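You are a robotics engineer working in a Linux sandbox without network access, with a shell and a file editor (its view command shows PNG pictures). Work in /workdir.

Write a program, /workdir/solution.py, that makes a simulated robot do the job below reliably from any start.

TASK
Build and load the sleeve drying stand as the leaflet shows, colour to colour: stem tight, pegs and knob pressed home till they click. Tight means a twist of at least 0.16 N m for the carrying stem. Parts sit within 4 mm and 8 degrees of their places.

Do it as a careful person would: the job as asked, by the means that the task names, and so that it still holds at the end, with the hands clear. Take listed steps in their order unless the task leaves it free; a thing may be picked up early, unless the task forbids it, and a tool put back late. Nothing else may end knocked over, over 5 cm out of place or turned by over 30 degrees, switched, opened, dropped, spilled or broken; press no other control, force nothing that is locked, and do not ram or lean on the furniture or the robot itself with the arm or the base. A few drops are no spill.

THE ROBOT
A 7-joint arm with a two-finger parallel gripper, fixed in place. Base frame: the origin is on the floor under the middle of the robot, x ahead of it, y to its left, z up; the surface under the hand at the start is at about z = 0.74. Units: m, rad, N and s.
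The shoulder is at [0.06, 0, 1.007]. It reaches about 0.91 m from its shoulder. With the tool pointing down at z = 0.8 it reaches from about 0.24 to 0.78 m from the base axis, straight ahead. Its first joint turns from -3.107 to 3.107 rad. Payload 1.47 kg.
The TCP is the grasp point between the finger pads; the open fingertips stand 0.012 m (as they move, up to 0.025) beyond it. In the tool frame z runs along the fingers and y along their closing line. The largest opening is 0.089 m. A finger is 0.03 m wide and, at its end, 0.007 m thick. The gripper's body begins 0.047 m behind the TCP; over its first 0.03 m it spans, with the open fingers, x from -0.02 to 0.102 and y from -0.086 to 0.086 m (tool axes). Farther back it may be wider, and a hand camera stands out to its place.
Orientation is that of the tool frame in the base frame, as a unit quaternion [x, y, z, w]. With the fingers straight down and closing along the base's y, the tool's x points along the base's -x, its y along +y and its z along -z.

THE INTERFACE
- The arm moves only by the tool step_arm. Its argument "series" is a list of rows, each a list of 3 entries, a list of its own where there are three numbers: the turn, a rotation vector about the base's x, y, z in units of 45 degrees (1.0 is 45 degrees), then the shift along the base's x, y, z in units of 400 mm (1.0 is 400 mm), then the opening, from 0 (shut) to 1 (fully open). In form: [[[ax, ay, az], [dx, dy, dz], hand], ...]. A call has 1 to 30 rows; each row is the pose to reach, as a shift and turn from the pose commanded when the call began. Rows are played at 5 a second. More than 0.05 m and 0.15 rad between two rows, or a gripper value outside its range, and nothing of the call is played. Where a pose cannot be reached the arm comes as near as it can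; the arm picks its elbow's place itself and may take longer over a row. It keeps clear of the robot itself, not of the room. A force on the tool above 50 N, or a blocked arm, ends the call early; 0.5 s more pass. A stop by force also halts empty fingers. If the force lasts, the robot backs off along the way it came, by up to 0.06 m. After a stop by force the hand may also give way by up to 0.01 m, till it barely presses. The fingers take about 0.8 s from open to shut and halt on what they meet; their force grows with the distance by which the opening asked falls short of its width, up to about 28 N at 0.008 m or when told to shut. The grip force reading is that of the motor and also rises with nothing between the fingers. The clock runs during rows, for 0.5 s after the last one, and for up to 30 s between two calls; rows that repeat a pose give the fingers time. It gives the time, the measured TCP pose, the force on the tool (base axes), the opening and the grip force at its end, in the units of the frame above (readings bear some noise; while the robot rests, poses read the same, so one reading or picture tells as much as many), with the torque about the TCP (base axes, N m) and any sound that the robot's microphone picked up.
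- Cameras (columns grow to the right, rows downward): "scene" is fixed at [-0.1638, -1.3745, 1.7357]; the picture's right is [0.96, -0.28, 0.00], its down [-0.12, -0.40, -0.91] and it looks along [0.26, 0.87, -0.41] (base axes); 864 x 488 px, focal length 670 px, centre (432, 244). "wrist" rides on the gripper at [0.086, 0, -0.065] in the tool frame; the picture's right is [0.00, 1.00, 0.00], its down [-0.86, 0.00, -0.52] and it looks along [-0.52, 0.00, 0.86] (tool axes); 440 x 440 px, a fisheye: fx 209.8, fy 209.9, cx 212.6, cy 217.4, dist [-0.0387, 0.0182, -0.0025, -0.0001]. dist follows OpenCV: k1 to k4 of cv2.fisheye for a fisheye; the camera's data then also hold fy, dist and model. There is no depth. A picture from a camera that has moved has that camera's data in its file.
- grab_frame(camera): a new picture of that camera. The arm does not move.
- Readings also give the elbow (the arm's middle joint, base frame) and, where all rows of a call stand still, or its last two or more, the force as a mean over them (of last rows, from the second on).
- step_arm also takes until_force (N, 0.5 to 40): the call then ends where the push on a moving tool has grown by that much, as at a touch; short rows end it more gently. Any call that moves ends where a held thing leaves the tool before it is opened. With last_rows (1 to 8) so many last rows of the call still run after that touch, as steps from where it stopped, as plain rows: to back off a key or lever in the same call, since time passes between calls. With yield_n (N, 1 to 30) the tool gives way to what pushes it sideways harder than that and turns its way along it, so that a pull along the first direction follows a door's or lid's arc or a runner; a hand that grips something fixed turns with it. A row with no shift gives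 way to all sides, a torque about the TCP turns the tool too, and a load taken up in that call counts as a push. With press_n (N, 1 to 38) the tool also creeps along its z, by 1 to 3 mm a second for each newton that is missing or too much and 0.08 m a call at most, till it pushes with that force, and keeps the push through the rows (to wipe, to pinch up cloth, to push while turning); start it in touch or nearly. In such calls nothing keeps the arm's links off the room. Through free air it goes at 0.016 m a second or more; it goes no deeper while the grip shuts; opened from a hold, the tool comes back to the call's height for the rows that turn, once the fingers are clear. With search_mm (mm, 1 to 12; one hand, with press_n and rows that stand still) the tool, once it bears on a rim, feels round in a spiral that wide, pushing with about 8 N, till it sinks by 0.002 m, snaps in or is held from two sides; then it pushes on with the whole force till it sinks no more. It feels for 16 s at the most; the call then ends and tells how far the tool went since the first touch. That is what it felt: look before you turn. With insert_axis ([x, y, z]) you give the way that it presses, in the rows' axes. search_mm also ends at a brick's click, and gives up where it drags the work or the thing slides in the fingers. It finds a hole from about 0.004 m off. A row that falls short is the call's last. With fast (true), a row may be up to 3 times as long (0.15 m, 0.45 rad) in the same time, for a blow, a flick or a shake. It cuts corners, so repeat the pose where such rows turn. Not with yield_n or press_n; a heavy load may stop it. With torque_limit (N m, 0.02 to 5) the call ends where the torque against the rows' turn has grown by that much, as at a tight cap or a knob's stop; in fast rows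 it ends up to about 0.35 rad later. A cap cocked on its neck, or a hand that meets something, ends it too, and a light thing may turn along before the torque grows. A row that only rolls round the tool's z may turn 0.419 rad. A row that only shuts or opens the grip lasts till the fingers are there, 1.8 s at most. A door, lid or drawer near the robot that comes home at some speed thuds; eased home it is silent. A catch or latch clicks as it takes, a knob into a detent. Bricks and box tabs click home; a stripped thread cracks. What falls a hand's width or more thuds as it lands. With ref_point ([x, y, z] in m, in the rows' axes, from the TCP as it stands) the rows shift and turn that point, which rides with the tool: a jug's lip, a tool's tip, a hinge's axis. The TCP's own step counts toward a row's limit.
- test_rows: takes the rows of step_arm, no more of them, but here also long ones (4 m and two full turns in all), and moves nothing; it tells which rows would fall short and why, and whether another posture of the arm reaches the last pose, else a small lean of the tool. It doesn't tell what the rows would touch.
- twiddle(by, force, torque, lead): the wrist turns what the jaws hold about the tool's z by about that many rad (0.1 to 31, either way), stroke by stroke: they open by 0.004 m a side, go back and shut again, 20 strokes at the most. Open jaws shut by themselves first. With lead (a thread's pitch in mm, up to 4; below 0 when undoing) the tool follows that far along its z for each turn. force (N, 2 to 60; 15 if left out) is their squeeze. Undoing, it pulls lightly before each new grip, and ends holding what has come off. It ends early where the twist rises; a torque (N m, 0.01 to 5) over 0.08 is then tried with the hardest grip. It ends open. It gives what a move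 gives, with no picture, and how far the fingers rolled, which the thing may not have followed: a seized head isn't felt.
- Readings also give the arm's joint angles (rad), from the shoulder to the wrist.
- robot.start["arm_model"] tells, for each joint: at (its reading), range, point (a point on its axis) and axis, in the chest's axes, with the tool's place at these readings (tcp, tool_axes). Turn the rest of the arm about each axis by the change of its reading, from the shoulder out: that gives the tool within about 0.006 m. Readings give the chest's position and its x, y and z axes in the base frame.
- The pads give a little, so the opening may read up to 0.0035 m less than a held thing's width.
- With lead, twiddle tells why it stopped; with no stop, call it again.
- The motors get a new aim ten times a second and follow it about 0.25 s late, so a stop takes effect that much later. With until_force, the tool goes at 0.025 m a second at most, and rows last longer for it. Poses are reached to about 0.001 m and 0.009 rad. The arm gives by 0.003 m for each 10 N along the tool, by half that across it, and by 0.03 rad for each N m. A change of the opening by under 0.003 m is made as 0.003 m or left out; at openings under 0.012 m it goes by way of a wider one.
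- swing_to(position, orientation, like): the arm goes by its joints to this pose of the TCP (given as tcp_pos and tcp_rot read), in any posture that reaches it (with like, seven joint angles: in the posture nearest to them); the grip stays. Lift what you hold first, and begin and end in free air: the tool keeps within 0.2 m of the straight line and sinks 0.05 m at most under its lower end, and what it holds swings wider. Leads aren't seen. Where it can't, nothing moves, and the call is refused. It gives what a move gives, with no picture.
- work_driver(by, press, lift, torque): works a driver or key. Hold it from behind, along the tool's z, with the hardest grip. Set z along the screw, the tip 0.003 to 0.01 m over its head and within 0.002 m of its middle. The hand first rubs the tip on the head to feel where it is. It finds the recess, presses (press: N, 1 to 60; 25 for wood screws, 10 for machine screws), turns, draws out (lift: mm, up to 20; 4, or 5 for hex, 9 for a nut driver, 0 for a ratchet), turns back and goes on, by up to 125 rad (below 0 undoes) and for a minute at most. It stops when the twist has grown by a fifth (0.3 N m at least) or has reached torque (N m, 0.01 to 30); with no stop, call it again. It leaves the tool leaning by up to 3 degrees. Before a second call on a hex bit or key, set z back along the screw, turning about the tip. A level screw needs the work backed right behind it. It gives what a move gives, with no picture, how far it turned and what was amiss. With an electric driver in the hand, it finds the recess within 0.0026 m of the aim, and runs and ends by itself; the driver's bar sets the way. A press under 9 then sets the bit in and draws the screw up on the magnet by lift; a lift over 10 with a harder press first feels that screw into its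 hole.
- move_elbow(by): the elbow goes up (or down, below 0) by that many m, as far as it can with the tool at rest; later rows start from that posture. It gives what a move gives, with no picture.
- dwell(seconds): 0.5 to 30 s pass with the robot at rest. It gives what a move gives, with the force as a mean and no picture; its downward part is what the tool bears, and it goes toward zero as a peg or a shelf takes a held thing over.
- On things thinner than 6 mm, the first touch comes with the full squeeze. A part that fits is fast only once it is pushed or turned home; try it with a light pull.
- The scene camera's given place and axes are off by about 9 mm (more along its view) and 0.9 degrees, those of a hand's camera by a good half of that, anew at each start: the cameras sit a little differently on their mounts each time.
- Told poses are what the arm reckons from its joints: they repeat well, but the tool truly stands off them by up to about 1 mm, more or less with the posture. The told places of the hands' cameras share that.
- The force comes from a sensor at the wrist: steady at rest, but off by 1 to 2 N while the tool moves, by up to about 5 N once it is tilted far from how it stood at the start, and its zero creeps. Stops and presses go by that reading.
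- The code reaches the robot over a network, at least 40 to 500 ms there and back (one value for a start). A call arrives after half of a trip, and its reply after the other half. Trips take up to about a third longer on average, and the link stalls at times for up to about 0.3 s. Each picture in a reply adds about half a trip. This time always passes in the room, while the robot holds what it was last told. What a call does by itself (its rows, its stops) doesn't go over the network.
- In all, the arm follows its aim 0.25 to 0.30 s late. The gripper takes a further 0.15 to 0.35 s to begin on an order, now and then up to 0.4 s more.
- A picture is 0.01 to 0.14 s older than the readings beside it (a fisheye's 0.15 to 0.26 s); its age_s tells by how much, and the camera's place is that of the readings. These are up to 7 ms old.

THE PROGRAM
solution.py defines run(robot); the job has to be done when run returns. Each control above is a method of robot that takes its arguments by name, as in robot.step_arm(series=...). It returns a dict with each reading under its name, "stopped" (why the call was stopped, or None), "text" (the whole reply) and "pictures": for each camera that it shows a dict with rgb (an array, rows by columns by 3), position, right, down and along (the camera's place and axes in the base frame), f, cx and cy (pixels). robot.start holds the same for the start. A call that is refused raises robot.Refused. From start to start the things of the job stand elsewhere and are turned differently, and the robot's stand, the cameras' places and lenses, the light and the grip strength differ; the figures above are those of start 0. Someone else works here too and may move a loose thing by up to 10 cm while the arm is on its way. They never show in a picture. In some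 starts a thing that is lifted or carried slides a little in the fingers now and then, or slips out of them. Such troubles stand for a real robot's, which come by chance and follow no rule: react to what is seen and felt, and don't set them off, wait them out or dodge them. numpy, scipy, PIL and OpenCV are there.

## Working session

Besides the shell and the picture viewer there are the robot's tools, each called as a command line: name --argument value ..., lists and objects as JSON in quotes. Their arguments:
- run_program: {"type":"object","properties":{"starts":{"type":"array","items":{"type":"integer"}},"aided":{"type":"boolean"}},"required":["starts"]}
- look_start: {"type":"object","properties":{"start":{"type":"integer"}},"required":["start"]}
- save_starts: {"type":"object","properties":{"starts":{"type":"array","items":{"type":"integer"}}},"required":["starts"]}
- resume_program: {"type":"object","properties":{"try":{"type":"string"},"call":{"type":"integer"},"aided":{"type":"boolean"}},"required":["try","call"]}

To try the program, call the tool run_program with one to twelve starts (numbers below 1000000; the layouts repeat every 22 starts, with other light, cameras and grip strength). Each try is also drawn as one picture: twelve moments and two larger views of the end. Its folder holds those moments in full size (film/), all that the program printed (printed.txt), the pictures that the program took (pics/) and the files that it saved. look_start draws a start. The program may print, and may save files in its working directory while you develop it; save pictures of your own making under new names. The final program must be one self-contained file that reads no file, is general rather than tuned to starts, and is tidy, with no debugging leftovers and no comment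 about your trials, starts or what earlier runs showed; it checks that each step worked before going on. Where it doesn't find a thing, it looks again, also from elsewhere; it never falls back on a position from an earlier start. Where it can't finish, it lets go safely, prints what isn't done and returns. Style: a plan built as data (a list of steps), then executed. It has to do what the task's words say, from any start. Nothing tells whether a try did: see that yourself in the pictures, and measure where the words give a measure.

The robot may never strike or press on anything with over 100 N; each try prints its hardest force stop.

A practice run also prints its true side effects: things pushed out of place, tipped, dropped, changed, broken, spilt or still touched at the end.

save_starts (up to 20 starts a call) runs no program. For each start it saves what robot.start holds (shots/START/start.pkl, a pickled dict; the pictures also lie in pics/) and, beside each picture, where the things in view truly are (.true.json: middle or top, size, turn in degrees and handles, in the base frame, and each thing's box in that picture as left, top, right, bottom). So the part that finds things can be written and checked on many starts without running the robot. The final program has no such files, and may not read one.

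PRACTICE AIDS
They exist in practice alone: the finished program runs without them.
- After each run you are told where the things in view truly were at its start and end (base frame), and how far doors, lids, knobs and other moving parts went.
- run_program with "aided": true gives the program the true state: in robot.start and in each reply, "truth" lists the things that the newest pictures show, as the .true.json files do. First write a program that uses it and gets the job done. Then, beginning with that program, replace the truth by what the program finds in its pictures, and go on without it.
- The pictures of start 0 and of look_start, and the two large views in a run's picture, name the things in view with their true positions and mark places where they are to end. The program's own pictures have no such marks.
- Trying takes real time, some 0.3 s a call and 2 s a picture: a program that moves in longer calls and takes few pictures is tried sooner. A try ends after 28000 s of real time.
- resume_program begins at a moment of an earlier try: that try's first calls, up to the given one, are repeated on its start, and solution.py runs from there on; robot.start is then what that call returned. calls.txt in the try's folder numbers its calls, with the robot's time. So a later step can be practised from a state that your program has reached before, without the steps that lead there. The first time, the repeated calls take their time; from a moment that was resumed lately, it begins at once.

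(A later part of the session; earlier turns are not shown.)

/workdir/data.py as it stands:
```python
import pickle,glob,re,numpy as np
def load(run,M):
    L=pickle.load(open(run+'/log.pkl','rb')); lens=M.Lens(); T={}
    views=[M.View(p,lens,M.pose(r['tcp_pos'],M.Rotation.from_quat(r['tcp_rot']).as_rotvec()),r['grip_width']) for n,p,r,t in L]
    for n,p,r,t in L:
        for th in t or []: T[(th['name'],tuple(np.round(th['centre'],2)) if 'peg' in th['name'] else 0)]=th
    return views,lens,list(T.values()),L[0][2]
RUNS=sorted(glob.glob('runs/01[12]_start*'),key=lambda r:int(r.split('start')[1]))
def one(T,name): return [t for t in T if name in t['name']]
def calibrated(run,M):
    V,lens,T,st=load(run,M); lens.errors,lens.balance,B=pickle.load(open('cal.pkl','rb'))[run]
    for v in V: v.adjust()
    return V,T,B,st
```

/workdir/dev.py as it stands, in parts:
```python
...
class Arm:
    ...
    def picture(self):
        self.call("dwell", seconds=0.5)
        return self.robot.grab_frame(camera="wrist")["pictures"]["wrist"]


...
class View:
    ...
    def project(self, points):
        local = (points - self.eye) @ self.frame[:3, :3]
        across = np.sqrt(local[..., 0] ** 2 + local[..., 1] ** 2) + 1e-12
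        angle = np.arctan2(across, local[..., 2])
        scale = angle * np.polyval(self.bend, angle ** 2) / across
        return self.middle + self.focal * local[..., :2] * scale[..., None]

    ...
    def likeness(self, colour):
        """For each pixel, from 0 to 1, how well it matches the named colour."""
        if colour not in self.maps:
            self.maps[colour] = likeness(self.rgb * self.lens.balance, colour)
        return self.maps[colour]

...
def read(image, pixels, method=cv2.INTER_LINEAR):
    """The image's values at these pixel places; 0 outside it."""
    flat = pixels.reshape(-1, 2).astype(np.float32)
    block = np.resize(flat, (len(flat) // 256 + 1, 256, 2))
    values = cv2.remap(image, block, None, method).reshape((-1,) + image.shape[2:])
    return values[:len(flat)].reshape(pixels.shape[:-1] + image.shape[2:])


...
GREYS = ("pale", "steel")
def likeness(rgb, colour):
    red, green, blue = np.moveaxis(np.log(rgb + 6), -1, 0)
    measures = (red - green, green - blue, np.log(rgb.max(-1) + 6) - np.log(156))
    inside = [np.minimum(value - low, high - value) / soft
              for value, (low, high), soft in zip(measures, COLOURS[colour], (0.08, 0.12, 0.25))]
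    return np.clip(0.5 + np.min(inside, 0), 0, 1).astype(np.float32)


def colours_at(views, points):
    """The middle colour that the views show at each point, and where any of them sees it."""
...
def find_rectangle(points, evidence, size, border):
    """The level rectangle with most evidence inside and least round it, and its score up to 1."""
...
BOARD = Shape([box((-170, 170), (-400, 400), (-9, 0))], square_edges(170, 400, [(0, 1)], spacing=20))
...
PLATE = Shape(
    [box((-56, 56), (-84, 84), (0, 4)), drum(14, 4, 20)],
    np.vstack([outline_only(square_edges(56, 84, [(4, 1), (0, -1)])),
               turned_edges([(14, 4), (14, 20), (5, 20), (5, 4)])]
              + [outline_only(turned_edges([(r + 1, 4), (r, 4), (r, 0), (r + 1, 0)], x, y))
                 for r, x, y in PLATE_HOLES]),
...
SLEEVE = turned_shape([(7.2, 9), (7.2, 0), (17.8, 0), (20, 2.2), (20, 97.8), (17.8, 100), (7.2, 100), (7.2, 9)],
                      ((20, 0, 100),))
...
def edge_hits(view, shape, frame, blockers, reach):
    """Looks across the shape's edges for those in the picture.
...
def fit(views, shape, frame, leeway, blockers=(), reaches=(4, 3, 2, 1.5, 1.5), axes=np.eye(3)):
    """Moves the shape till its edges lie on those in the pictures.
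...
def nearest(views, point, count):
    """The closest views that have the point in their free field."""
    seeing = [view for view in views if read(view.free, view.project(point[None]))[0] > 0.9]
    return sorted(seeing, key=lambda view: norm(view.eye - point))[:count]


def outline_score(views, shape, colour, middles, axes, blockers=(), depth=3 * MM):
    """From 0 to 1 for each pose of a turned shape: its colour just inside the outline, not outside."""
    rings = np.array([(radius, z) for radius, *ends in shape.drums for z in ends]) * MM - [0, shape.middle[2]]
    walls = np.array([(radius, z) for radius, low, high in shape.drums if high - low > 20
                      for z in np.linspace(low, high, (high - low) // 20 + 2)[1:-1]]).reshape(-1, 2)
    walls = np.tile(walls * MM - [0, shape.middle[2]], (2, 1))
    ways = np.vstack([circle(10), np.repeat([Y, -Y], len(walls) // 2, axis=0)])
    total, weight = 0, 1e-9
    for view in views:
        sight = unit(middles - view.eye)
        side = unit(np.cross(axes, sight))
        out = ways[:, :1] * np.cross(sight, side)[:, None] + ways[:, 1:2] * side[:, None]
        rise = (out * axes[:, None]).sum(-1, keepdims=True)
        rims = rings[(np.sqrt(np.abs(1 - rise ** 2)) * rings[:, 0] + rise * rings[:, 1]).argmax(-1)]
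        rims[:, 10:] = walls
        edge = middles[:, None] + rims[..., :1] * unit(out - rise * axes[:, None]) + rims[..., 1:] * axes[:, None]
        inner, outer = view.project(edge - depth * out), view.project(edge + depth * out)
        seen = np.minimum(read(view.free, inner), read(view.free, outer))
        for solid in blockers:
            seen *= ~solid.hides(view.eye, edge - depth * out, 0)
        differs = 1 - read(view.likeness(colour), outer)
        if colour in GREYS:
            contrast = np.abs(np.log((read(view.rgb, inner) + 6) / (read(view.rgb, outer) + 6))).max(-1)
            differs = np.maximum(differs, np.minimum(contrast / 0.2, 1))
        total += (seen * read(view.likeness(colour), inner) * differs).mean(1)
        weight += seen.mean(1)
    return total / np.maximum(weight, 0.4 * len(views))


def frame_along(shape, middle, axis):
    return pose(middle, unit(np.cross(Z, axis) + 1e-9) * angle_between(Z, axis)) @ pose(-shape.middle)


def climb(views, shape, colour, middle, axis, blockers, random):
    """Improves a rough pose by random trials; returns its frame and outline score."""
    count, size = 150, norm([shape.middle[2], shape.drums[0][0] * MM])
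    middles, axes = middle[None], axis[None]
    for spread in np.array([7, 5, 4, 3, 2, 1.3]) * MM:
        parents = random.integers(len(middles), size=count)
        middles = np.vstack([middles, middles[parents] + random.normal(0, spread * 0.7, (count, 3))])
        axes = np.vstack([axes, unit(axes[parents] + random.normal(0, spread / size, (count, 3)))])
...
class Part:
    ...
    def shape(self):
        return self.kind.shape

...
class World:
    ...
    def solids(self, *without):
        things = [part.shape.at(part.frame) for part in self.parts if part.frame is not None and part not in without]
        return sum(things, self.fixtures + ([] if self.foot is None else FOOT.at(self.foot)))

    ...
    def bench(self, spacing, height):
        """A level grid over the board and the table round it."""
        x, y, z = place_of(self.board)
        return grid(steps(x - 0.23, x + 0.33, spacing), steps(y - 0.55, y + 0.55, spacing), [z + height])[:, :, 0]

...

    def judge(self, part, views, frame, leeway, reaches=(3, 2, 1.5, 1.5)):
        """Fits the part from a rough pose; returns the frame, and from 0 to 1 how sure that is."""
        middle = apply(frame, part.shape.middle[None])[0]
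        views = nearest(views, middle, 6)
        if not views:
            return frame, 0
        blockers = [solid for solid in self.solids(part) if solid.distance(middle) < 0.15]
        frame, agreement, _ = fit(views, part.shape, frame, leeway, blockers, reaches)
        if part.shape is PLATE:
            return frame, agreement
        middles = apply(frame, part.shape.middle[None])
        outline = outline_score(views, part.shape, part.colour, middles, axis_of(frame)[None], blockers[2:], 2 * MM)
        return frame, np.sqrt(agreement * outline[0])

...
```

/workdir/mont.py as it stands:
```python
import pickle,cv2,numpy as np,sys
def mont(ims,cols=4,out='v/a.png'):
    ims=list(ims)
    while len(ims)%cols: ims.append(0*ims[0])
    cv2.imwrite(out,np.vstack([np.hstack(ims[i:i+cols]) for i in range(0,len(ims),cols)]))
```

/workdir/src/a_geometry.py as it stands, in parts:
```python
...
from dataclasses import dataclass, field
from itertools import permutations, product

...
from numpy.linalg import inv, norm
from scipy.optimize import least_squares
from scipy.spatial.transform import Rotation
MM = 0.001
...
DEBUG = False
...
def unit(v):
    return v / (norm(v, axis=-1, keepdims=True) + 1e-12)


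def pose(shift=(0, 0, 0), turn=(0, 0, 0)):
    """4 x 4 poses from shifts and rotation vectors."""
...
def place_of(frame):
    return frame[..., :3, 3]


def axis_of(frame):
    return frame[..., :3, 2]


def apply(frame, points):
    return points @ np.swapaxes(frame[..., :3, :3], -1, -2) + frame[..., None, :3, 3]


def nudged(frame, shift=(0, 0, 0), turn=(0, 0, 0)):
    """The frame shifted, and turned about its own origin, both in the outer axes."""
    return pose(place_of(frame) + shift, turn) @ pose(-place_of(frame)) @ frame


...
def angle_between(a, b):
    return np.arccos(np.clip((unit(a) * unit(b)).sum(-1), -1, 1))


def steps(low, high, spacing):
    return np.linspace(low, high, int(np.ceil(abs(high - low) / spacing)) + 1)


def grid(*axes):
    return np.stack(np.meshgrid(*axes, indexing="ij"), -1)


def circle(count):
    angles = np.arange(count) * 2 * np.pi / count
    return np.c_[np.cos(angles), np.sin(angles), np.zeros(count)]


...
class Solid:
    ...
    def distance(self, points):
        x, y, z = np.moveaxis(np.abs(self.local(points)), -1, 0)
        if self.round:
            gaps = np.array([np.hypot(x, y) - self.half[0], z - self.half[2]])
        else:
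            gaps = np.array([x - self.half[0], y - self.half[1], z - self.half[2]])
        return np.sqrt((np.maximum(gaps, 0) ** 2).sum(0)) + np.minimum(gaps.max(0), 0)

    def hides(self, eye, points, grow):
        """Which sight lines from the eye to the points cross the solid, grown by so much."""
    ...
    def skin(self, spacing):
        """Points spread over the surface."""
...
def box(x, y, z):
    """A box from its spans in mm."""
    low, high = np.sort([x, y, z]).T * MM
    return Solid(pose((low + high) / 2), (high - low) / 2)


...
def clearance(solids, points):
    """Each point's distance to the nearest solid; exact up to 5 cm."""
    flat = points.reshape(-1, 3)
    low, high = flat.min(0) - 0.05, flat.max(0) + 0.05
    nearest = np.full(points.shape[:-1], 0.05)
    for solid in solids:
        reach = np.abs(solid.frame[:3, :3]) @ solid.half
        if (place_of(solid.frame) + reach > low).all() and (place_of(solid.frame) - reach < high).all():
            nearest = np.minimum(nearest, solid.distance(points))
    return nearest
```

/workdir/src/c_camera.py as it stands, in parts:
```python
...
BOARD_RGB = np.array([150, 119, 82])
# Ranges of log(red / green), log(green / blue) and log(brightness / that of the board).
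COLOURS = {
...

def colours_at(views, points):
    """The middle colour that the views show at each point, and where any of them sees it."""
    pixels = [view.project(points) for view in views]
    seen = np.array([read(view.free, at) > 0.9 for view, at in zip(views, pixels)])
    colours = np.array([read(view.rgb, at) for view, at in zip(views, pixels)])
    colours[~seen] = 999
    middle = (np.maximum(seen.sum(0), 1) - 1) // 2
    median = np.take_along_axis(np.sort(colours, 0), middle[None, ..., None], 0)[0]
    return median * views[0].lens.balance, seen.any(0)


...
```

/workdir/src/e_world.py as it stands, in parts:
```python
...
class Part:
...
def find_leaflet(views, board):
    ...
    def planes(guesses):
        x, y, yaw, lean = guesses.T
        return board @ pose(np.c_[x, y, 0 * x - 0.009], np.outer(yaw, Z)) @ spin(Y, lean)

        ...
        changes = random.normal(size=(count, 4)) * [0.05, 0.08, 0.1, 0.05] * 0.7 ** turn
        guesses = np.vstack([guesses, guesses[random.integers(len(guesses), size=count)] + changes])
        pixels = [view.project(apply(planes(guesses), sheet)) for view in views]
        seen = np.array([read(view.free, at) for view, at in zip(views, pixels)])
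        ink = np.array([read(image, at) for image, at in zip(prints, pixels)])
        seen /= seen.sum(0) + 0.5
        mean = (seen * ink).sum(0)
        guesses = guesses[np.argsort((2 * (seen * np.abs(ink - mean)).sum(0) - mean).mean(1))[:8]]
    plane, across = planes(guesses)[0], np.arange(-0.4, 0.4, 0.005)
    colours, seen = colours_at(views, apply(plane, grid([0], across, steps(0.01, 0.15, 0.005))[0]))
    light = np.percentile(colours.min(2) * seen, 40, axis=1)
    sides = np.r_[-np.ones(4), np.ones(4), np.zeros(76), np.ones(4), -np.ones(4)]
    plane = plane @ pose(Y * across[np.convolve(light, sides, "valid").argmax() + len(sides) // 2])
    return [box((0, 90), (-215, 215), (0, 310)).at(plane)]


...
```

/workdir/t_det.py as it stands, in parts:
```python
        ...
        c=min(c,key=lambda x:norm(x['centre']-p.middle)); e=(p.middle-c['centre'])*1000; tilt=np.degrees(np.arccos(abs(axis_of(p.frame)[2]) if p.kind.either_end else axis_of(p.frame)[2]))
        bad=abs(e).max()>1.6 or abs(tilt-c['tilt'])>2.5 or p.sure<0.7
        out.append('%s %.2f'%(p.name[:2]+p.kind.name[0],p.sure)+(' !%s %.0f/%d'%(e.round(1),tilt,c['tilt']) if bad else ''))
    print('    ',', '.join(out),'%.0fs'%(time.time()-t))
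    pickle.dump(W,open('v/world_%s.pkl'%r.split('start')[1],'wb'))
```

```bash
cd /workdir; python3 - <<'E'
s=open('/workdir/src/d_shapes.py').read()
a=s.index('def outline_score(')
s=s[:a]+'''def outline_score(views, shape, colour, middles, axes, blockers=(), depth=3 * MM):
    """From 0 to 1 for each pose of a turned shape: its colour just inside the outline, not outside."""
    rings = np.array([(radius, z) for radius, *ends in shape.drums for z in ends]) * MM - [0, shape.middle[2]]
    walls = np.array([(radius, z) for radius, low, high in shape.drums if high - low > 20
                      for z in np.linspace(low, high, (high - low) // 20 + 2)[1:-1]]).reshape(-1, 2)
    walls = np.tile(walls * MM - [0, shape.middle[2]], (2, 1))
    ways = np.vstack([circle(10), np.repeat([Y, -Y], len(walls) // 2, axis=0)])
    sides = np.c_[ways[:, 1] > -0.1, ways[:, 1] < 0.1]
    total, weight = 0, 0
    for view in views:
        sight = unit(middles - view.eye)
        side = unit(np.cross(axes, sight))
        out = ways[:, :1] * np.cross(sight, side)[:, None] + ways[:, 1:2] * side[:, None]
        rise = (out * axes[:, None]).sum(-1, keepdims=True)
        rims = rings[(np.sqrt(np.abs(1 - rise ** 2)) * rings[:, 0] + rise * rings[:, 1]).argmax(-1)]
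        rims[:, 10:] = walls
        edge = middles[:, None] + rims[..., :1] * unit(out - rise * axes[:, None]) + rims[..., 1:] * axes[:, None]
        inner, outer = view.project(edge - depth * out), view.project(edge + depth * out)
        seen = np.minimum(read(view.free, inner), read(view.free, outer))
        for solid in blockers:
            seen *= ~solid.hides(view.eye, edge - depth * out, 0)
        differs = 1 - read(view.likeness(colour), outer)
        if colour in GREYS:
            contrast = np.abs(np.log((read(view.rgb, inner) + 6) / (read(view.rgb, outer) + 6))).max(-1)
            differs = np.clip(np.maximum(differs, 1) * contrast / 0.2, 0, 1)
        halves = (seen * read(view.likeness(colour), inner) * differs) @ sides / (seen @ sides + 0.01)
        total += np.sqrt(halves.prod(1)) * seen.mean(1)
        weight += seen.mean(1)
    return total / np.maximum(weight, 0.3 * len(views))


def frame_along(shape, middle, axis):
    return pose(middle, unit(np.cross(Z, axis) + 1e-9 * X) * angle_between(Z, axis)) @ pose(-shape.middle)


def climb(views, shape, colour, middle, axis, blockers):
    """Improves a rough pose by random trials; returns its frame and outline score."""
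    random = np.random.default_rng(0)
    count, size = 120, norm([shape.middle[2], max(shape.drums)[0] * MM])
    middles, axes = np.array([middle, middle]), np.array([axis, -axis])
    for spread in np.array([6, 4, 3, 2, 1.3]) * MM:
        parents = random.integers(len(middles), size=count)
        middles = np.vstack([middles, middles[parents] + random.normal(0, spread * 0.7, (count, 3))])
        axes = np.vstack([axes, unit(axes[parents] + random.normal(0, spread / size, (count, 3)))])
        scores = outline_score(views, shape, colour, middles, axes, blockers, min(3 * MM, 1 * MM + spread))
        best = np.argsort(-scores)[:8]
        middles, axes = middles[best], axes[best]
    return frame_along(shape, middles[0], axes[0]), scores.max()


def colour_votes(views, colour, cells):
    """For each cell of a grid, the share of the views that see this colour there."""
    votes, seen = np.zeros((2,) + cells.shape[:-1], np.float32)
    for view in views:
        hint = view.hint(colour)
        for k, layer in enumerate(cells):
            at = view.project(layer)
            weight = read(view.free, at) * (norm(layer - view.eye, axis=-1) < 0.55)
            votes[k] += weight * read(hint, at)
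            seen[k] += weight
    return votes / (np.maximum(seen, 2) + 0.3)


def sightings(views, shape, colour, low, high, blockers, upright):
    """Rough middles and axes of a turned shape of this colour within a box, likeliest first."""
    random = np.random.default_rng(0)
    spacing = np.clip(0.3 * max(shape.drums)[0], 4, 6) * MM
    cells = grid(*(np.arange(a, b, spacing) for a, b in zip(low, high)))
    votes = colour_votes(views, colour, cells)
    votes[votes > 0.2] *= clearance(blockers, cells[votes > 0.2]) > 0
    chance = (votes[votes > 0.2] - 0.2).astype(float) ** 2
    if not len(chance):
        return
    middles = cells[votes > 0.2][random.choice(len(chance), 30000, p=chance / chance.sum())]
    axes = unit(random.normal(size=middles.shape) * [1, 1, 0.6] * (not upright) + 1e-6 * Z)
    side = unit(np.cross(axes, Z + 1e-3 * X))
    ways = np.array([side, np.cross(axes, side), -side, -np.cross(axes, side)])

    def vote(height, radius):
        points = middles + axes * (height * MM - shape.middle[2]) + ways * radius * MM
        return map_coordinates(votes, np.moveaxis((points - low) / spacing, -1, 0), order=1).mean(0)

    rings = [(radius, z) for radius, *ends in shape.drums for z in steps(*ends, 25)]
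    merit = sum(vote(z, 0.5 * radius) - vote(z, radius + 9) for radius, z in rings) / len(rings)
    merit -= 0.2 * vote(2 * shape.middle[2] / MM + 12, 0)
    while merit.max() > 0.08:
        best = merit.argmax()
        yield middles[best], axes[best]
        merit[clearance(shape.at(frame_along(shape, middles[best], axes[best])), middles) < 0.012] = 0


'''
s=s.replace("np.clip(np.maximum(differs, 1) * contrast / 0.2, 0, 1)","np.clip(contrast / 0.2 - 0.2, 0, 1)")
open('/workdir/src/d_shapes.py','w').write(s)
s=open('/workdir/src/a_geometry.py').read()
s=s.replace("from itertools import permutations","from itertools import islice, permutations").replace("from scipy.optimize","from scipy.ndimage import map_coordinates\nfrom scipy.optimize")
s=s.replace("low, high = flat.min(0) - 0.05, flat.max(0) + 0.05","low, high = flat.min(0, initial=9) - 0.05, flat.max(0, initial=-9) + 0.05")
open('/workdir/src/a_geometry.py','w').write(s)
s=open('/workdir/src/e_world.py').read()
a=s.index('    def judge(')
s=s[:a]+'''    def blockers(self, part, middle):
        """What may hide the part from the camera."""
        return [solid for solid in self.solids(part)[2:] if solid.distance(middle) < 0.15]

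    def judge(self, part, views, frame, leeway, reaches=(3, 2, 1.5, 1.5), axes=np.eye(3)):
        """Fits the part from a rough pose; returns the frame, and from 0 to 1 how sure that is."""
        middle = apply(frame, part.shape.middle[None])[0]
        views, blockers = nearest(views, middle, 6), self.blockers(part, middle)
        if not views:
            return frame, 0
        frame, agreement, _ = fit(views, part.shape, frame, leeway, blockers, reaches, axes)
        if part.shape is PLATE:
            return frame, agreement
        middles = apply(frame, part.shape.middle[None])
        outline = outline_score(views, part.shape, part.colour, middles, axis_of(frame)[None], blockers, 2.5 * MM)[0]
        if DEBUG: print('      agreement %.2f outline %.2f'%(agreement,outline))
        return frame, (agreement + 2 * outline) / 3

    def standing(self, part, middle):
        """The part's frame if it stood upright at that place, on the board or the table."""
        level = place_of(self.board)[2]
        on_board = BOARD.at(self.board)[0].distance(np.r_[middle[:2], level]) < 1e-6
        return pose(np.r_[middle[:2], level - (0 if on_board else 0.009)])

    def poses_near(self, part, views, middle, axis):
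        """Fitted poses with their merits: left free, and standing if that is nearly as good."""
        seeing = nearest(views, middle, 6)
        if seeing:
            frame, score = climb(seeing, part.shape, part.colour, middle, axis, self.blockers(part, middle))
            if score > 0.25:
                frame, sure = self.judge(part, views, frame, (3, 3, 3, 8, 8, 8))
                yield frame, sure
                stood = self.standing(part, apply(frame, part.shape.middle[None])[0])
                frame, sure = self.judge(part, views, stood, (3, 3, 0, 0, 0, 0))
                yield frame, sure + 0.03

    def plate_poses(self, part, views):
        for height in (0.004, 0.026):
            points = self.bench(0.004, height)
            colours, seen = colours_at(views, points)
            rough, _ = find_rectangle(points, (likeness(colours, "dark") - 0.5) * seen, (0.112, 0.168), 0.015)
            yield self.judge(part, views, nudged(rough, -0.004 * Z), (6, 6, 5, 4, 4, 4), (10, 8, 6, 4, 3, 2, 1.5, 1.5))

    def search(self, part, views, around=None, reach=1.0):
        """Looks for the part in these views, within reach of a place if one is given."""
        corners = self.bench(2, 0)
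        low, high = corners[0, 0] - 0.008 * Z, corners[-1, -1] + 0.13 * Z
        if around is not None:
            low, high = np.maximum(low, around - reach), np.minimum(high, around + reach)
        others = self.solids(part)
        if part.shape is PLATE:
            groups = [self.plate_poses(part, views)]
        else:
            groups = (self.poses_near(part, views, *rough) for upright in (True, False) for rough in
                      islice(sightings(views, part.shape, part.colour, low, high, others, upright), 4))
        part.frame, best = None, 0.5
        for group in groups:
            for frame, sure in group:
                gap = clearance(others, apply(frame, part.shape.skin())).min()
                if DEBUG: print('   cand',part.name,apply(frame,part.shape.middle[None])[0].round(3),axis_of(frame).round(2),'%.2f gap %.1f'%(sure,gap/MM))
                if -6 * MM < gap < 6 * MM and sure > best:
                    part.frame, best = frame, sure
            if best > 0.7:
                break
        part.sure = best
        return part.frame is not None


'''
open('/workdir/src/e_world.py','w').write(s)
E
cat src/[a-e]_*.py > dev.py
cat > det.sh <<'E'
cat src/[a-e]_*.py > dev.py
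export OMP_NUM_THREADS=1; (python3 t_det.py 0 1 3 4 6 9 > v/o1.txt 2>&1 & python3 t_det.py 11 12 15 16 19 20 > v/o2.txt 2>&1; wait); cat v/o1.txt v/o2.txt
E
sed -i "s/or p.sure<0.7//; s/    print(r\[5:\],'board'.*/    print(r[9:],'foot',((place_of(W.foot)-f)*1000).round(1),'leaf y %.0f'%((W.fixtures[2].frame[1,3]-f[1])*1000),end=' ')/; s/'%s %.2f'%(p.name\[:2\]+p.kind.name\[0\],p.sure)/'%s%.0f'%(p.name[0]+p.kind.name[0],p.sure*100)/; s/', '.join(out)/' '.join(out)/" t_det.py; sh det.sh
```

```text
start0 foot [ 0.2 -0.1  0.4] leaf y -13      pp81 ys70 gs77 ps75 bs71 yc87 gc93 pc90 bc76 kk75 pp73 pp73 pp71 pp78 ss81 19s
start1 foot [0.2 0.5 0. ] leaf y -69      pp76 ys52 gs65 ps74 bs67 yc55 gc84 ![ 0.1 -0.2 -1. ] 20/16 pc86 bc90 kk67 pp75 pp72 pp71 pp76 ss77 24s
start3 foot [ 0.1 -0.2 -0.2] leaf y -69      pp80 ys56 green sleeve MISSING ps81 bs70 yc79 gc75 pc91 bc86 kk72 pp71 pp77 pp76 pp82 ss74 20s
start4 foot [ 0.3 -0.2  0.1] leaf y -7      pp71 ys60 gs67 ps51 bs56 yc59 gc62 pc68 bc65 kk72 pp72 pp70 pp69 pp69 ss70 34s
start6 foot [-0.1  0.5  0.6] leaf y -68      pp84 ys59 gs76 ps73 bs70 yc65 gc78 pc88 bc80 kk70 pp74 pp76 pp81 pp76 ss73 21s
start9 foot [-0.2  0.1  0.5] leaf y -4      pp78 ys62 gs70 ps71 bs68 yc81 gc86 pc87 bc73 kk74 pp73 pp81 pp70 pp75 ss75 19s
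start11 foot [-0.3 -0.1  0.2] leaf y -53      pp71 yellow sleeve MISSING gs67 ps72 bs64 yc74 gc68 pc81 bc64 kk71 pp72 pp72 pp73 pp65 ss67 27s
start12 foot [-0.5 -0.3  0.5] leaf y -19      pp81 ys71 gs73 ps72 bs67 yc68 gc75 ![ 0.5 -0.6 -1.8] 22/18 pc91 bc94 kk77 pp77 pp75 pp70 pp77 ss76 20s
start15 foot [-0.  -0.1  0.3] leaf y -34      pp75 ys64 gs68 ps79 bs61 yc89 gc95 pc83 bc87 kk69 pp75 pp75 pp70 pp78 ss77 22s
start16 foot [-0.2  0.6  0.8] leaf y -74      pp79 yellow sleeve MISSING gs63 ps79 bs63 yc74 gc66 pc81 bc75 kk69 pp71 pp71 pp74 pp70 ss77 24s
start19 foot [ 0.3 -0.1  0.4] leaf y -45      pp79 ys65 gs70 ps71 bs70 yc90 gc74 pc92 bc76 kk69 pp72 pp72 pp76 pp78 ss72 20s
start20 foot [-0.2  0.4  0.1] leaf y 279      pp79 ys62 gs73 ps73 bs72 yc85 gc80 ![-0.2  0.1 -1.2] 22/19 pc92 bc79 kk67 pp74 pp71 pp75 pp78 ss76 ![ 0.1  0.2 -2.6] 0/0 20s
```

```bash
cd /workdir; cat > show.py <<'E'
import cv2,numpy as np
from mont import mont
def crop(M,v,shape,frame,colour=None,half=55,scale=3,others=()):
    c=v.project(M.apply(frame,(shape.middle if shape.drums else 0*M.Z)[None]))[0]
    A=np.float32([[scale,0,(half-c[0])*scale],[0,scale,(half-c[1])*scale]]); n=2*half*scale
    im=cv2.warpAffine(v.picture['rgb'][...,::-1],A,(n,n),flags=cv2.INTER_CUBIC).copy()
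    local,pix,nor,found=M.edge_hits(v,shape,frame,others,1.5); at=v.project(M.apply(frame,local)); good=found&(abs(((at-pix)*nor).sum(1))<0.8)
    for p,g in zip(at@A[:,:2].T+A[:,2],good): cv2.circle(im,tuple(np.int32(np.round(p))),1,(0,255,0) if g else (0,0,255),-1)
    if colour is None: return [im]
    return [im,cv2.cvtColor(np.uint8(cv2.warpAffine(v.likeness(colour),A,(n,n))*255),cv2.COLOR_GRAY2BGR)]
E
python3 - <<'E'
import dev as M,pickle
from dev import *
from data import *
from show import *
ims=[]
for s,name,col in ((11,'yellow washed','yellow'),(16,'yellow washed','yellow'),(4,'blue washed','blue'),(4,'yellow washed','yellow')):
    r=[x for x in RUNS if x.endswith('start%d'%s)][0]; V,T,B,st=calibrated(r,M); t=one(T,name)[0]; c=np.array(t['centre'])
    F=frame_along(SLEEVE,c,Z if t['tilt']<10 else X)
    for v in nearest(V[1:],c,3): ims+=crop(M,v,SLEEVE,F,col,half=48)
mont(ims,6)
E
python3 t_det.py -v 3 | grep -B2 -A0 'green sleeve' | head -30
```

```text
   cand yellow sleeve [ 0.281 -0.226  0.79 ] [0. 0. 1.] 0.20 gap -1.6
      agreement 0.40 outline 0.25
   cand green sleeve [0.699 0.339 0.803] [ 0.07  0.03 -1.  ] 0.30 gap 11.7
      agreement 0.35 outline 0.19
   cand green sleeve [0.7  0.34 0.79] [0. 0. 1.] 0.28 gap -0.0
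      agreement 0.26 outline 0.29
   cand green sleeve [ 0.668 -0.046  0.808] [ 0.1  -0.2   0.98] 0.28 gap 11.4
      agreement 0.18 outline 0.09
   cand green sleeve [ 0.666 -0.047  0.79 ] [0. 0. 1.] 0.15 gap -0.0
      agreement 0.36 outline 0.28
   cand green sleeve [0.699 0.341 0.783] [-0.55  0.32  0.77] 0.31 gap -8.1
      agreement 0.34 outline 0.19
   cand green sleeve [0.7  0.34 0.79] [0. 0. 1.] 0.27 gap -0.0
      agreement 0.65 outline 0.61
   cand green sleeve [ 0.693 -0.036  0.783] [0.83 0.04 0.56] 0.63 gap -6.8
      agreement 0.19 outline 0.17
   cand green sleeve [ 0.694 -0.037  0.79 ] [0. 0. 1.] 0.21 gap -3.8
      agreement 0.36 outline 0.42
   cand green sleeve [0.727 0.353 0.773] [ 0.83  0.35 -0.43] 0.40 gap -6.3
      agreement 0.30 outline 0.03
   cand green sleeve [0.728 0.351 0.79 ] [0. 0. 1.] 0.15 gap -0.0
--
      agreement 0.59 outline 0.67
   cand stem [ 0.586 -0.271  0.804] [0. 0. 1.] 0.68 gap -0.0
     pp80 ys56 green sleeve MISSING ps81 bs70 yc79 gc75 pc91 bc86 kk72 pp71 pp77 pp76 pp82 ss74 20s
```

View /workdir/v/a.png

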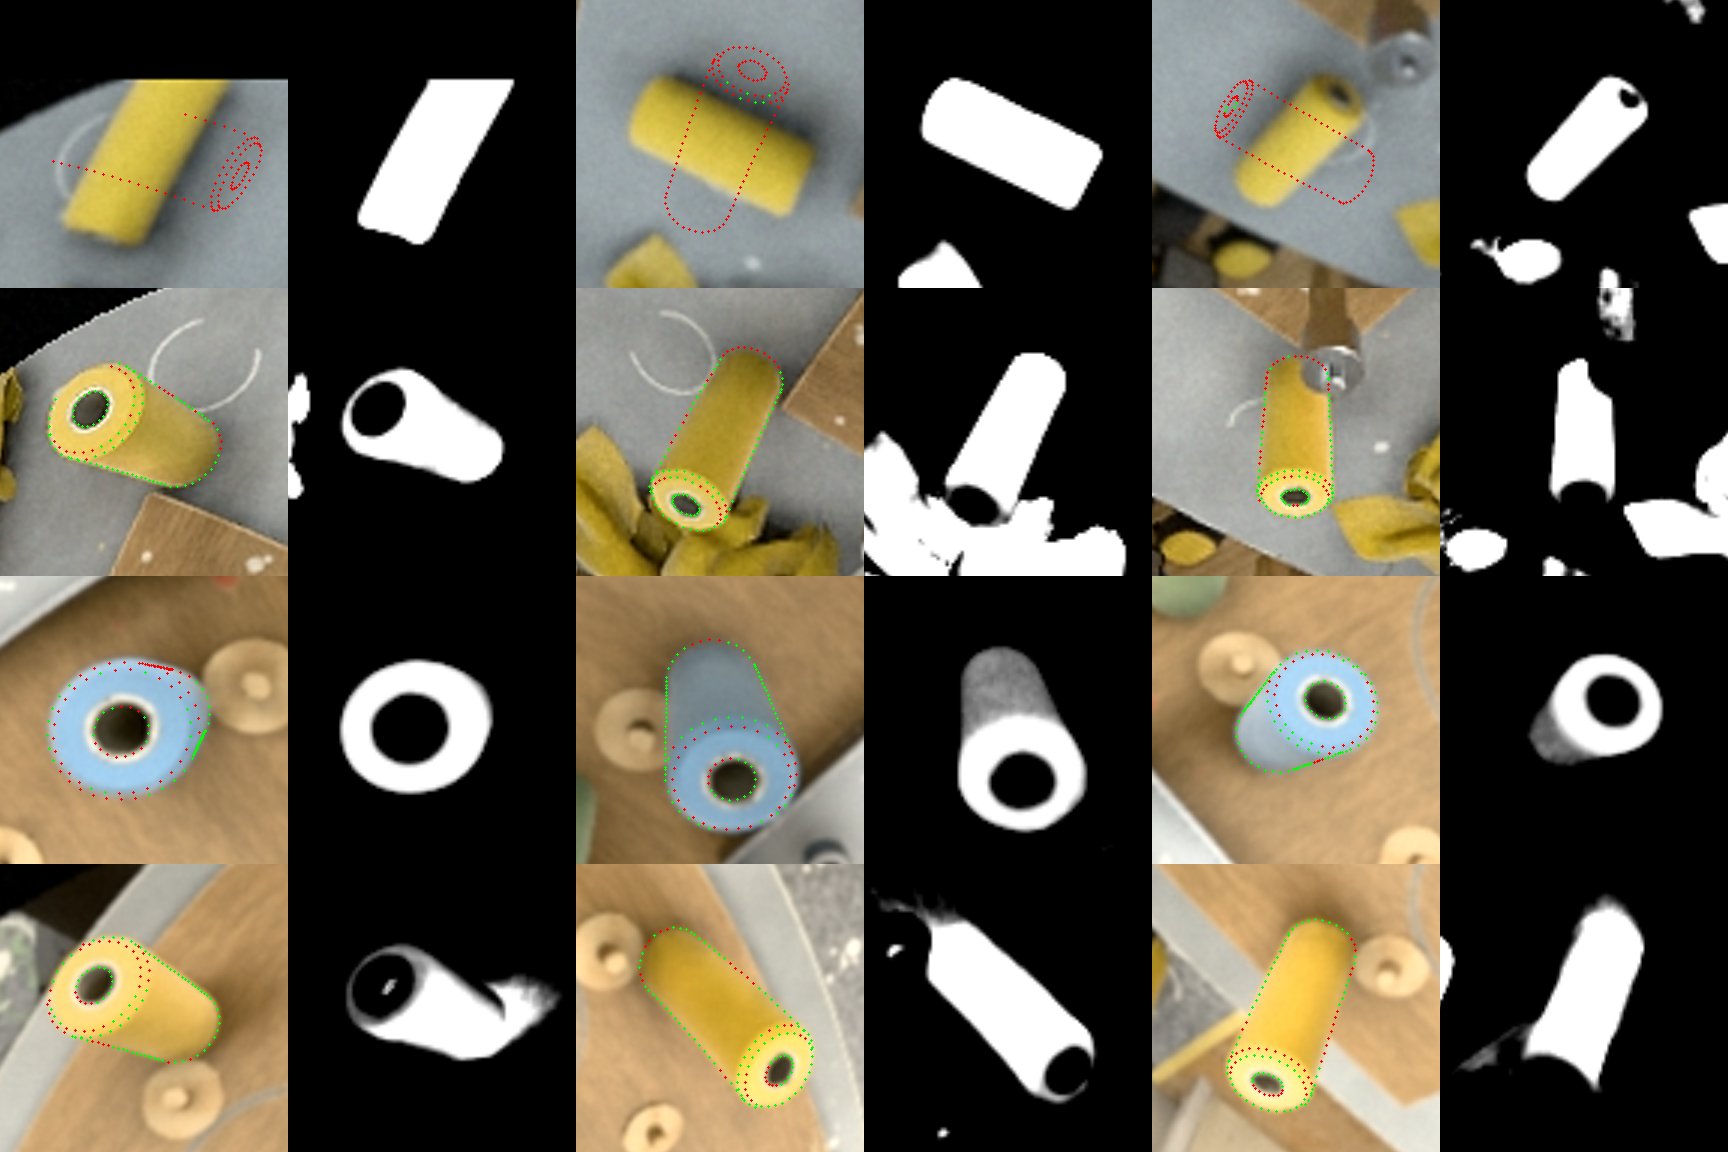

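```bash
cd /workdir; python3 - <<'E'
s=open('/workdir/src/c_camera.py').read()
a=s.index('# Ranges of log(red'); b=s.index('def colours_at')
s=s[:a]+'''# Colours as ranges of: redness, log(red / green); warmth, log(green / blue);
# light, log(brightness / the board's); and depth, green - blue.
COLOURS = {
    "wood": dict(redness=(0.10, 0.36), warmth=(0.20, 0.62), light=(-0.9, 0.8)),
    "yellow": dict(redness=(0.0, 0.38), warmth=(0.33, 9), depth=(62, 999)),
    "green": dict(redness=(-0.6, 0.04), warmth=(0.14, 0.85), light=(-1.2, 9), depth=(0, 80)),
    "blue": dict(redness=(-0.9, -0.02), warmth=(-0.7, 0.02), light=(-1.0, 9)),
    "pink": dict(redness=(0.2, 0.75), warmth=(-0.4, 0.14), light=(-1.2, 9)),
    "red": dict(redness=(0.56, 9), warmth=(0.0, 0.65), light=(-1.5, 9)),
    "pale": dict(redness=(-0.03, 0.19), warmth=(-0.04, 0.28), light=(-0.45, 9)),
    "dark": dict(redness=(-0.3, 0.2), warmth=(-0.3, 0.28), light=(-9, -0.2)),
    "steel": dict(redness=(-0.2, 0.4), warmth=(-0.2, 0.9), light=(-9, -0.12)),
}
GREYS = ("pale", "steel")


def likeness(rgb, colour):
    red, green, blue = np.moveaxis(rgb + 6, -1, 0)
    measures = dict(redness=(np.log(red / green), 0.08), warmth=(np.log(green / blue), 0.12),
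                    light=(np.log((rgb.max(-1) + 6) / 156), 0.25), depth=(green - blue, 20))
    inside = [np.minimum(measures[name][0] - low, high - measures[name][0]) / measures[name][1]
              for name, (low, high) in COLOURS[colour].items()]
    return np.clip(0.5 + np.min(inside, 0), 0, 1).astype(np.float32)


'''+s[b:]
open('/workdir/src/c_camera.py','w').write(s)
s=open('/workdir/src/d_shapes.py').read()
a=s.index('        differs = 1 - read'); b=s.index('        halves =')
s=s[:a]+'''        contrast = np.abs(np.log((read(view.rgb, inner) + 6) / (read(view.rgb, outer) + 6))).max(-1)
        differs = np.clip(contrast / 0.2 - 0.2, 0, 1)
        if colour not in GREYS:
            differs = np.maximum(0.5 * differs, 1 - read(view.likeness(colour), outer))
'''+s[b:]
s=s.replace("def sightings(views, shape, colour, low, high, blockers, upright):","def sightings(views, shape, colour, low, high, blockers):")
s=s.replace("within a box, likeliest first.","within a box, upright ones first.")
s=s.replace("random.choice(len(chance), 30000,","random.choice(len(chance), 50000,")
s=s.replace("    axes = unit(random.normal(size=middles.shape) * [1, 1, 0.6] * (not upright) + 1e-6 * Z)\n","    upright = np.arange(len(middles)) < 15000\n    axes = np.where(upright[:, None], Z, unit(random.normal(size=middles.shape) * [1, 1, 0.6]))\n")
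a=s.index('    while merit.max() > 0.08')
s=s[:a]+'''    for left, count in ((merit * upright, 4), (merit * ~upright, 8)):
        for _ in range(count):
            best = left.argmax()
            if left[best] > 0.08:
                yield middles[best], axes[best]
                left[clearance(shape.at(frame_along(shape, middles[best], axes[best])), middles) < 0.012] = 0


'''
open('/workdir/src/d_shapes.py','w').write(s)
s=open('/workdir/src/e_world.py').read()
s=s.replace('''            groups = (self.poses_near(part, views, *rough) for upright in (True, False) for rough in
                      islice(sightings(views, part.shape, part.colour, low, high, others, upright), 4))''','''            groups = (self.poses_near(part, views, *rough)
                      for rough in sightings(views, part.shape, part.colour, low, high, others))''')
s=s.replace("-6 * MM < gap < 6 * MM","abs(gap) < 9 * MM").replace("(3, 3, 0, 0, 0, 0))","(3, 3, 0.6, 0, 0, 0))").replace("if best > 0.7:","if best > 0.68:")
a=s.index("    plane, across = planes"); b=s.index("    return [box((0, 90)")
s=s[:a]+'''    plane, across = planes(guesses)[0], np.arange(-0.34, 0.341, 0.005)
    colours, _ = colours_at(views, apply(plane, grid([0], across, steps(0.01, 0.2, 0.005))[0]))
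    sides = np.sqrt(np.median(norm(colours[2:] - colours[:-2], axis=2).clip(0, 60), axis=1))
    plane = plane @ pose(Y * across[(sides[:-84] + sides[84:]).argmax() + 43])
'''+s[b:]
open('/workdir/src/e_world.py','w').write(s)
s=open('/workdir/src/a_geometry.py').read()
s=s.replace("islice, ","")
open('/workdir/src/a_geometry.py','w').write(s)
E
sh det.sh
```

```text
start0 foot [ 0.2 -0.1  0.4] leaf y -18      pp81 ys66 gs83 ps78 bs72 yc93 gc93 pc90 bc73 kk75 pp77 pp74 pp76 pp78 ss84 18s
start1 foot [0.2 0.5 0. ] leaf y -74      pp76 ys78 gs70 ps80 bs78 yc79 gc81 pc86 bc92 kk69 pp77 pp74 pp73 pp79 ss80 18s
start3 foot [ 0.1 -0.2 -0.2] leaf y -74      pp80 ys84 gs61 ![ 1.5 -0.2 -2.2] 55/51 ps85 bs80 yc93 gc76 pc90 bc88 kk71 pp71 pp77 pp82 pp78 ss77 18s
start4 foot [ 0.3 -0.2  0.1] leaf y -12      pp71 ys68 gs73 pink sleeve MISSING bs67 yc76 gc58 ![-1.1 -0.  -2.1] 30/26 pc67 bc74 kk75 pp71 pp68 pp75 pp70 ss73 20s
start6 foot [-0.1  0.5  0.6] leaf y -73      pp84 ys68 gs83 ps80 bs81 yc92 gc79 pc86 bc82 kk71 pp78 pp82 pp78 pp76 ss77 18s
start9 foot [-0.2  0.1  0.5] leaf y -9      pp78 ys74 gs75 ps76 bs66 yc85 gc86 pc84 bc68 kk75 pp69 pp74 pp73 pp76 ss78 18s
start11 foot [-0.3 -0.1  0.2] leaf y -58      pp71 yellow sleeve MISSING gs68 ps79 bs71 yc85 gc66 pc78 bc69 kk73 pp75 pp72 pp74 pp68 ![ 289.6 -312.8  -56.3] 88/0 ss70 19s
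start12 foot [-0.5 -0.3  0.5] leaf y -24      pp81 ys70 gs78 ps77 bs80 yc82 gc75 ![ 0.5 -0.6 -1.9] 22/18 pc89 bc94 kk77 pp79 pp76 pp72 pp79 ss79 17s
start15 foot [-0.  -0.1  0.3] leaf y -34      pp75 ys71 gs78 ps84 bs72 yc94 gc98 pc83 bc86 kk70 pp77 pp77 pp81 pp79 ss80 17s
start16 foot [-0.2  0.6  0.8] leaf y -74      pp79 ys52 gs72 ps84 bs66 ![-1.5 -0.6  1.5] 86/90 yc91 gc68 pc80 bc76 kk69 pp70 pp73 pp70 pp75 ss80 18s
start19 foot [ 0.3 -0.1  0.4] leaf y -50      pp79 ys62 gs75 ps76 bs69 yc90 gc76 pc92 bc80 kk70 pp71 pp77 pp76 pp78 ss75 17s
start20 foot [-0.2  0.4  0.1] leaf y 366      pp79 ys72 gs80 ps81 bs68 yc91 gc82 pc91 bc75 kk68 pp75 pp71 pp77 pp80 ss84 18s
```

```bash
cd /workdir; python3 t_det.py -v 11 | awk '/agreement/{a=$0} /cand (yellow sleeve|peg)/{print $0, a}' | cut -c1-130 | head -40; python3 t_det.py -v 4 | awk '/agreement/{a=$0} /cand pink sleeve/{print $0, a}' | cut -c1-130 | head; python3 - <<'E'
import dev as M,pickle
from dev import *
from data import *
from show import *
ims=[]
for s,name,col,ax in ((11,'yellow washed','yellow',Y),(4,'pink washed','pink',Y)):
    r=[x for x in RUNS if x.endswith('start%d'%s)][0]; V,T,B,st=calibrated(r,M); t=one(T,name)[0]; c=np.array(t['centre'])
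    F=frame_along(SLEEVE,c,ax); print([round(norm(v.eye-c),2) for v in nearest(V[1:],c,9)])
    for v in nearest(V[1:],c,3): ims+=crop(M,v,SLEEVE,F,col,half=48)
r=RUNS[-1]; V,T,B,st=calibrated(r,M); W=pickle.load(open('v/world_20.pkl','rb')); L=W.fixtures[2]; print(L.frame.round(3))
views=nearest(V[1:],place_of(B)+[0.26,0,0.06],7)
pts=apply(L.frame,grid([-0.045],np.linspace(-0.8,0.2,864),np.linspace(0.155,-0.18,288))[0]).swapaxes(0,1)
im=np.uint8(colours_at(views,pts)[0].clip(0,255))[...,::-1]; ims+=[im[:,k*288:k*288+288] for k in range(3)]
mont(ims,6)
E
```

```text
   cand yellow sleeve [0.481 0.374 0.751] [-0.02  0.28  0.96] 0.25 gap -43.0       agreement 0.18 outline 0.28
   cand yellow sleeve [0.481 0.374 0.8  ] [0. 0. 1.] 0.27 gap 0.7       agreement 0.15 outline 0.28
   cand yellow sleeve [ 0.884 -0.145  0.787] [0.06 0.3  0.95] 0.27 gap -7.6       agreement 0.31 outline 0.26
   cand yellow sleeve [ 0.885 -0.148  0.791] [0. 0. 1.] 0.20 gap 0.4       agreement 0.23 outline 0.15
   cand yellow sleeve [ 0.842 -0.102  0.796] [-0.04  0.05 -1.  ] 0.36 gap 4.6       agreement 0.35 outline 0.36
   cand yellow sleeve [ 0.844 -0.105  0.791] [0. 0. 1.] 0.38 gap 0.5       agreement 0.36 outline 0.35
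   cand yellow sleeve [ 0.732 -0.261  0.759] [ 0.11 -0.99 -0.06] 0.47 gap -4.8       agreement 0.52 outline 0.45
   cand yellow sleeve [ 0.731 -0.259  0.79 ] [0. 0. 1.] 0.19 gap -0.6       agreement 0.28 outline 0.11
   cand yellow sleeve [ 0.876 -0.249  0.764] [-0.09  0.84  0.54] 0.34 gap -20.0       agreement 0.37 outline 0.33
   cand yellow sleeve [ 0.878 -0.247  0.79 ] [0. 0. 1.] 0.16 gap -0.5       agreement 0.23 outline 0.08
   cand yellow sleeve [ 0.877 -0.215  0.766] [-0.57  0.81  0.11] 0.38 gap -0.7       agreement 0.40 outline 0.36
   cand yellow sleeve [ 0.877 -0.215  0.79 ] [0. 0. 1.] 0.23 gap -0.6       agreement 0.24 outline 0.18
   cand yellow sleeve [ 0.863 -0.128  0.759] [ 0.58 -0.81 -0.06] 0.36 gap -4.4       agreement 0.32 outline 0.39
   cand yellow sleeve [ 0.863 -0.127  0.791] [0. 0. 1.] 0.24 gap -0.1       agreement 0.18 outline 0.22
   cand yellow sleeve [ 0.74  -0.322  0.746] [-0.23  0.86  0.45] 0.31 gap -34.7       agreement 0.32 outline 0.31
   cand yellow sleeve [ 0.742 -0.324  0.791] [0. 0. 1.] 0.14 gap 0.0       agreement 0.21 outline 0.06
   cand yellow sleeve [0.48  0.38  0.768] [0.18 0.48 0.86] 0.22 gap -26.3       agreement 0.15 outline 0.25
   cand yellow sleeve [0.48 0.38 0.8 ] [0. 0. 1.] 0.17 gap 0.4       agreement 0.13 outline 0.15
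   cand peg [0.545 0.391 0.826] [-0.01  0.02 -1.  ] 0.69 gap 18.4       agreement 0.60 outline 0.74
   cand peg [0.545 0.391 0.806] [0. 0. 1.] 0.75 gap -1.6       agreement 0.72 outline 0.71
   cand peg [0.545 0.449 0.806] [-0. -0. -1.] 0.70 gap -1.4       agreement 0.65 outline 0.72
   cand peg [0.545 0.449 0.806] [0. 0. 1.] 0.72 gap -1.2       agreement 0.64 outline 0.72
   cand peg [0.546 0.566 0.806] [-0.01 -0.    1.  ] 0.70 gap -1.2       agreement 0.58 outline 0.76
   cand peg [0.545 0.565 0.806] [0. 0. 1.] 0.74 gap -0.8       agreement 0.61 outline 0.76
   cand peg [0.546 0.39  0.826] [-0.02  0.04 -1.  ] 0.53 gap -5.1       agreement 0.60 outline 0.50
   cand peg [0.545 0.391 0.806] [0. 0. 1.] 0.27 gap -1.6       agreement 0.73 outline 0.00
   cand peg [0.545 0.391 0.805] [-0. -0.  1.] 0.25 gap -1.8       agreement 0.74 outline 0.00
   cand peg [0.545 0.391 0.806] [0. 0. 1.] 0.28 gap -1.6       agreement 0.74 outline 0.00
   cand peg [0.545 0.508 0.84 ] [-0.    0.03  1.  ] 0.53 gap 32.3       agreement 0.44 outline 0.57
   cand peg [0.545 0.508 0.806] [0. 0. 1.] 0.66 gap -1.2       agreement 0.53 outline 0.68
   cand peg [0.545 0.566 0.828] [-0.02  0.    1.  ] 0.52 gap -5.1       agreement 0.50 outline 0.53
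   cand peg [0.545 0.565 0.806] [0. 0. 1.] 0.23 gap -0.8       agreement 0.60 outline 0.00
   cand peg [ 0.831 -0.194  0.754] [-0.52  0.83  0.19] 0.29 gap -3.2       agreement 0.36 outline 0.25
   cand peg [ 0.83  -0.192  0.797] [0. 0. 1.] 0.17 gap -1.3       agreement 0.23 outline 0.09
   cand peg [ 0.388 -0.126  0.748] [ 0.23 -0.96 -0.17] 0.22 gap -8.4       agreement 0.17 outline 0.24
   cand peg [ 0.39  -0.127  0.798] [0. 0. 1.] 0.24 gap -1.3       agreement 0.22 outline 0.20
   cand peg [0.839 0.007 0.748] [-0.07  1.    0.04] 0.81 gap -9.1       agreement 0.77 outline 0.83
   cand peg [0.843 0.006 0.797] [0. 0. 1.] 0.16 gap -11.1       agreement 0.16 outline 0.12
   cand peg [0.835 0.078 0.75 ] [ 0.01 -1.    0.03] 0.68 gap -7.6       agreement 0.67 outline 0.68
   cand peg [0.834 0.079 0.798] [0. 0. 1.] 0.29 gap -5.0       agreement 0.26 outline 0.25
   cand pink sleeve [ 0.697 -0.283  0.771] [-0.36  0.31  0.88] 0.23 gap -22.8       agreement 0.18 outline 0.26
   cand pink sleeve [ 0.697 -0.285  0.791] [0. 0. 1.] 0.13 gap 0.8       agreement 0.15 outline 0.08
   cand pink sleeve [ 0.695 -0.324  0.776] [ 0.36  0.02 -0.93] 0.23 gap -17.9       agreement 0.21 outline 0.23
   cand pink sleeve [ 0.696 -0.324  0.791] [0. 0. 1.] 0.15 gap 0.3       agreement 0.14 outline 0.11
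   cand pink sleeve [ 0.701 -0.312  0.761] [-0.01  0.99  0.16] 0.44 gap -6.8       agreement 0.43 outline 0.45
   cand pink sleeve [ 0.701 -0.314  0.791] [0. 0. 1.] 0.17 gap 0.2       agreement 0.15 outline 0.13
   cand pink sleeve [ 0.695 -0.285  0.779] [-0.14  0.9   0.41] 0.29 gap 0.2       agreement 0.28 outline 0.30
   cand pink sleeve [ 0.696 -0.286  0.791] [0. 0. 1.] 0.13 gap 0.4       agreement 0.16 outline 0.07
   cand pink sleeve [ 0.705 -0.276  0.753] [-0.15 -0.94  0.32] 0.31 gap -22.8       agreement 0.31 outline 0.30
   cand pink sleeve [ 0.703 -0.276  0.791] [0. 0. 1.] 0.19 gap 0.7       agreement 0.17 outline 0.16
[np.float64(0.32), np.float64(0.34), np.float64(0.41), np.float64(0.43), np.float64(0.51), np.float64(0.77)]
[np.float64(0.32), np.float64(0.33), np.float64(0.39), np.float64(0.41), np.float64(0.49), np.float64(0.75)]
[[ 0.894  0.254  0.368  1.008]
 [-0.235  0.967 -0.097  0.486]
 [-0.381  0.     0.925  0.867]
 [ 0.     0.     0.     1.   ]]
```

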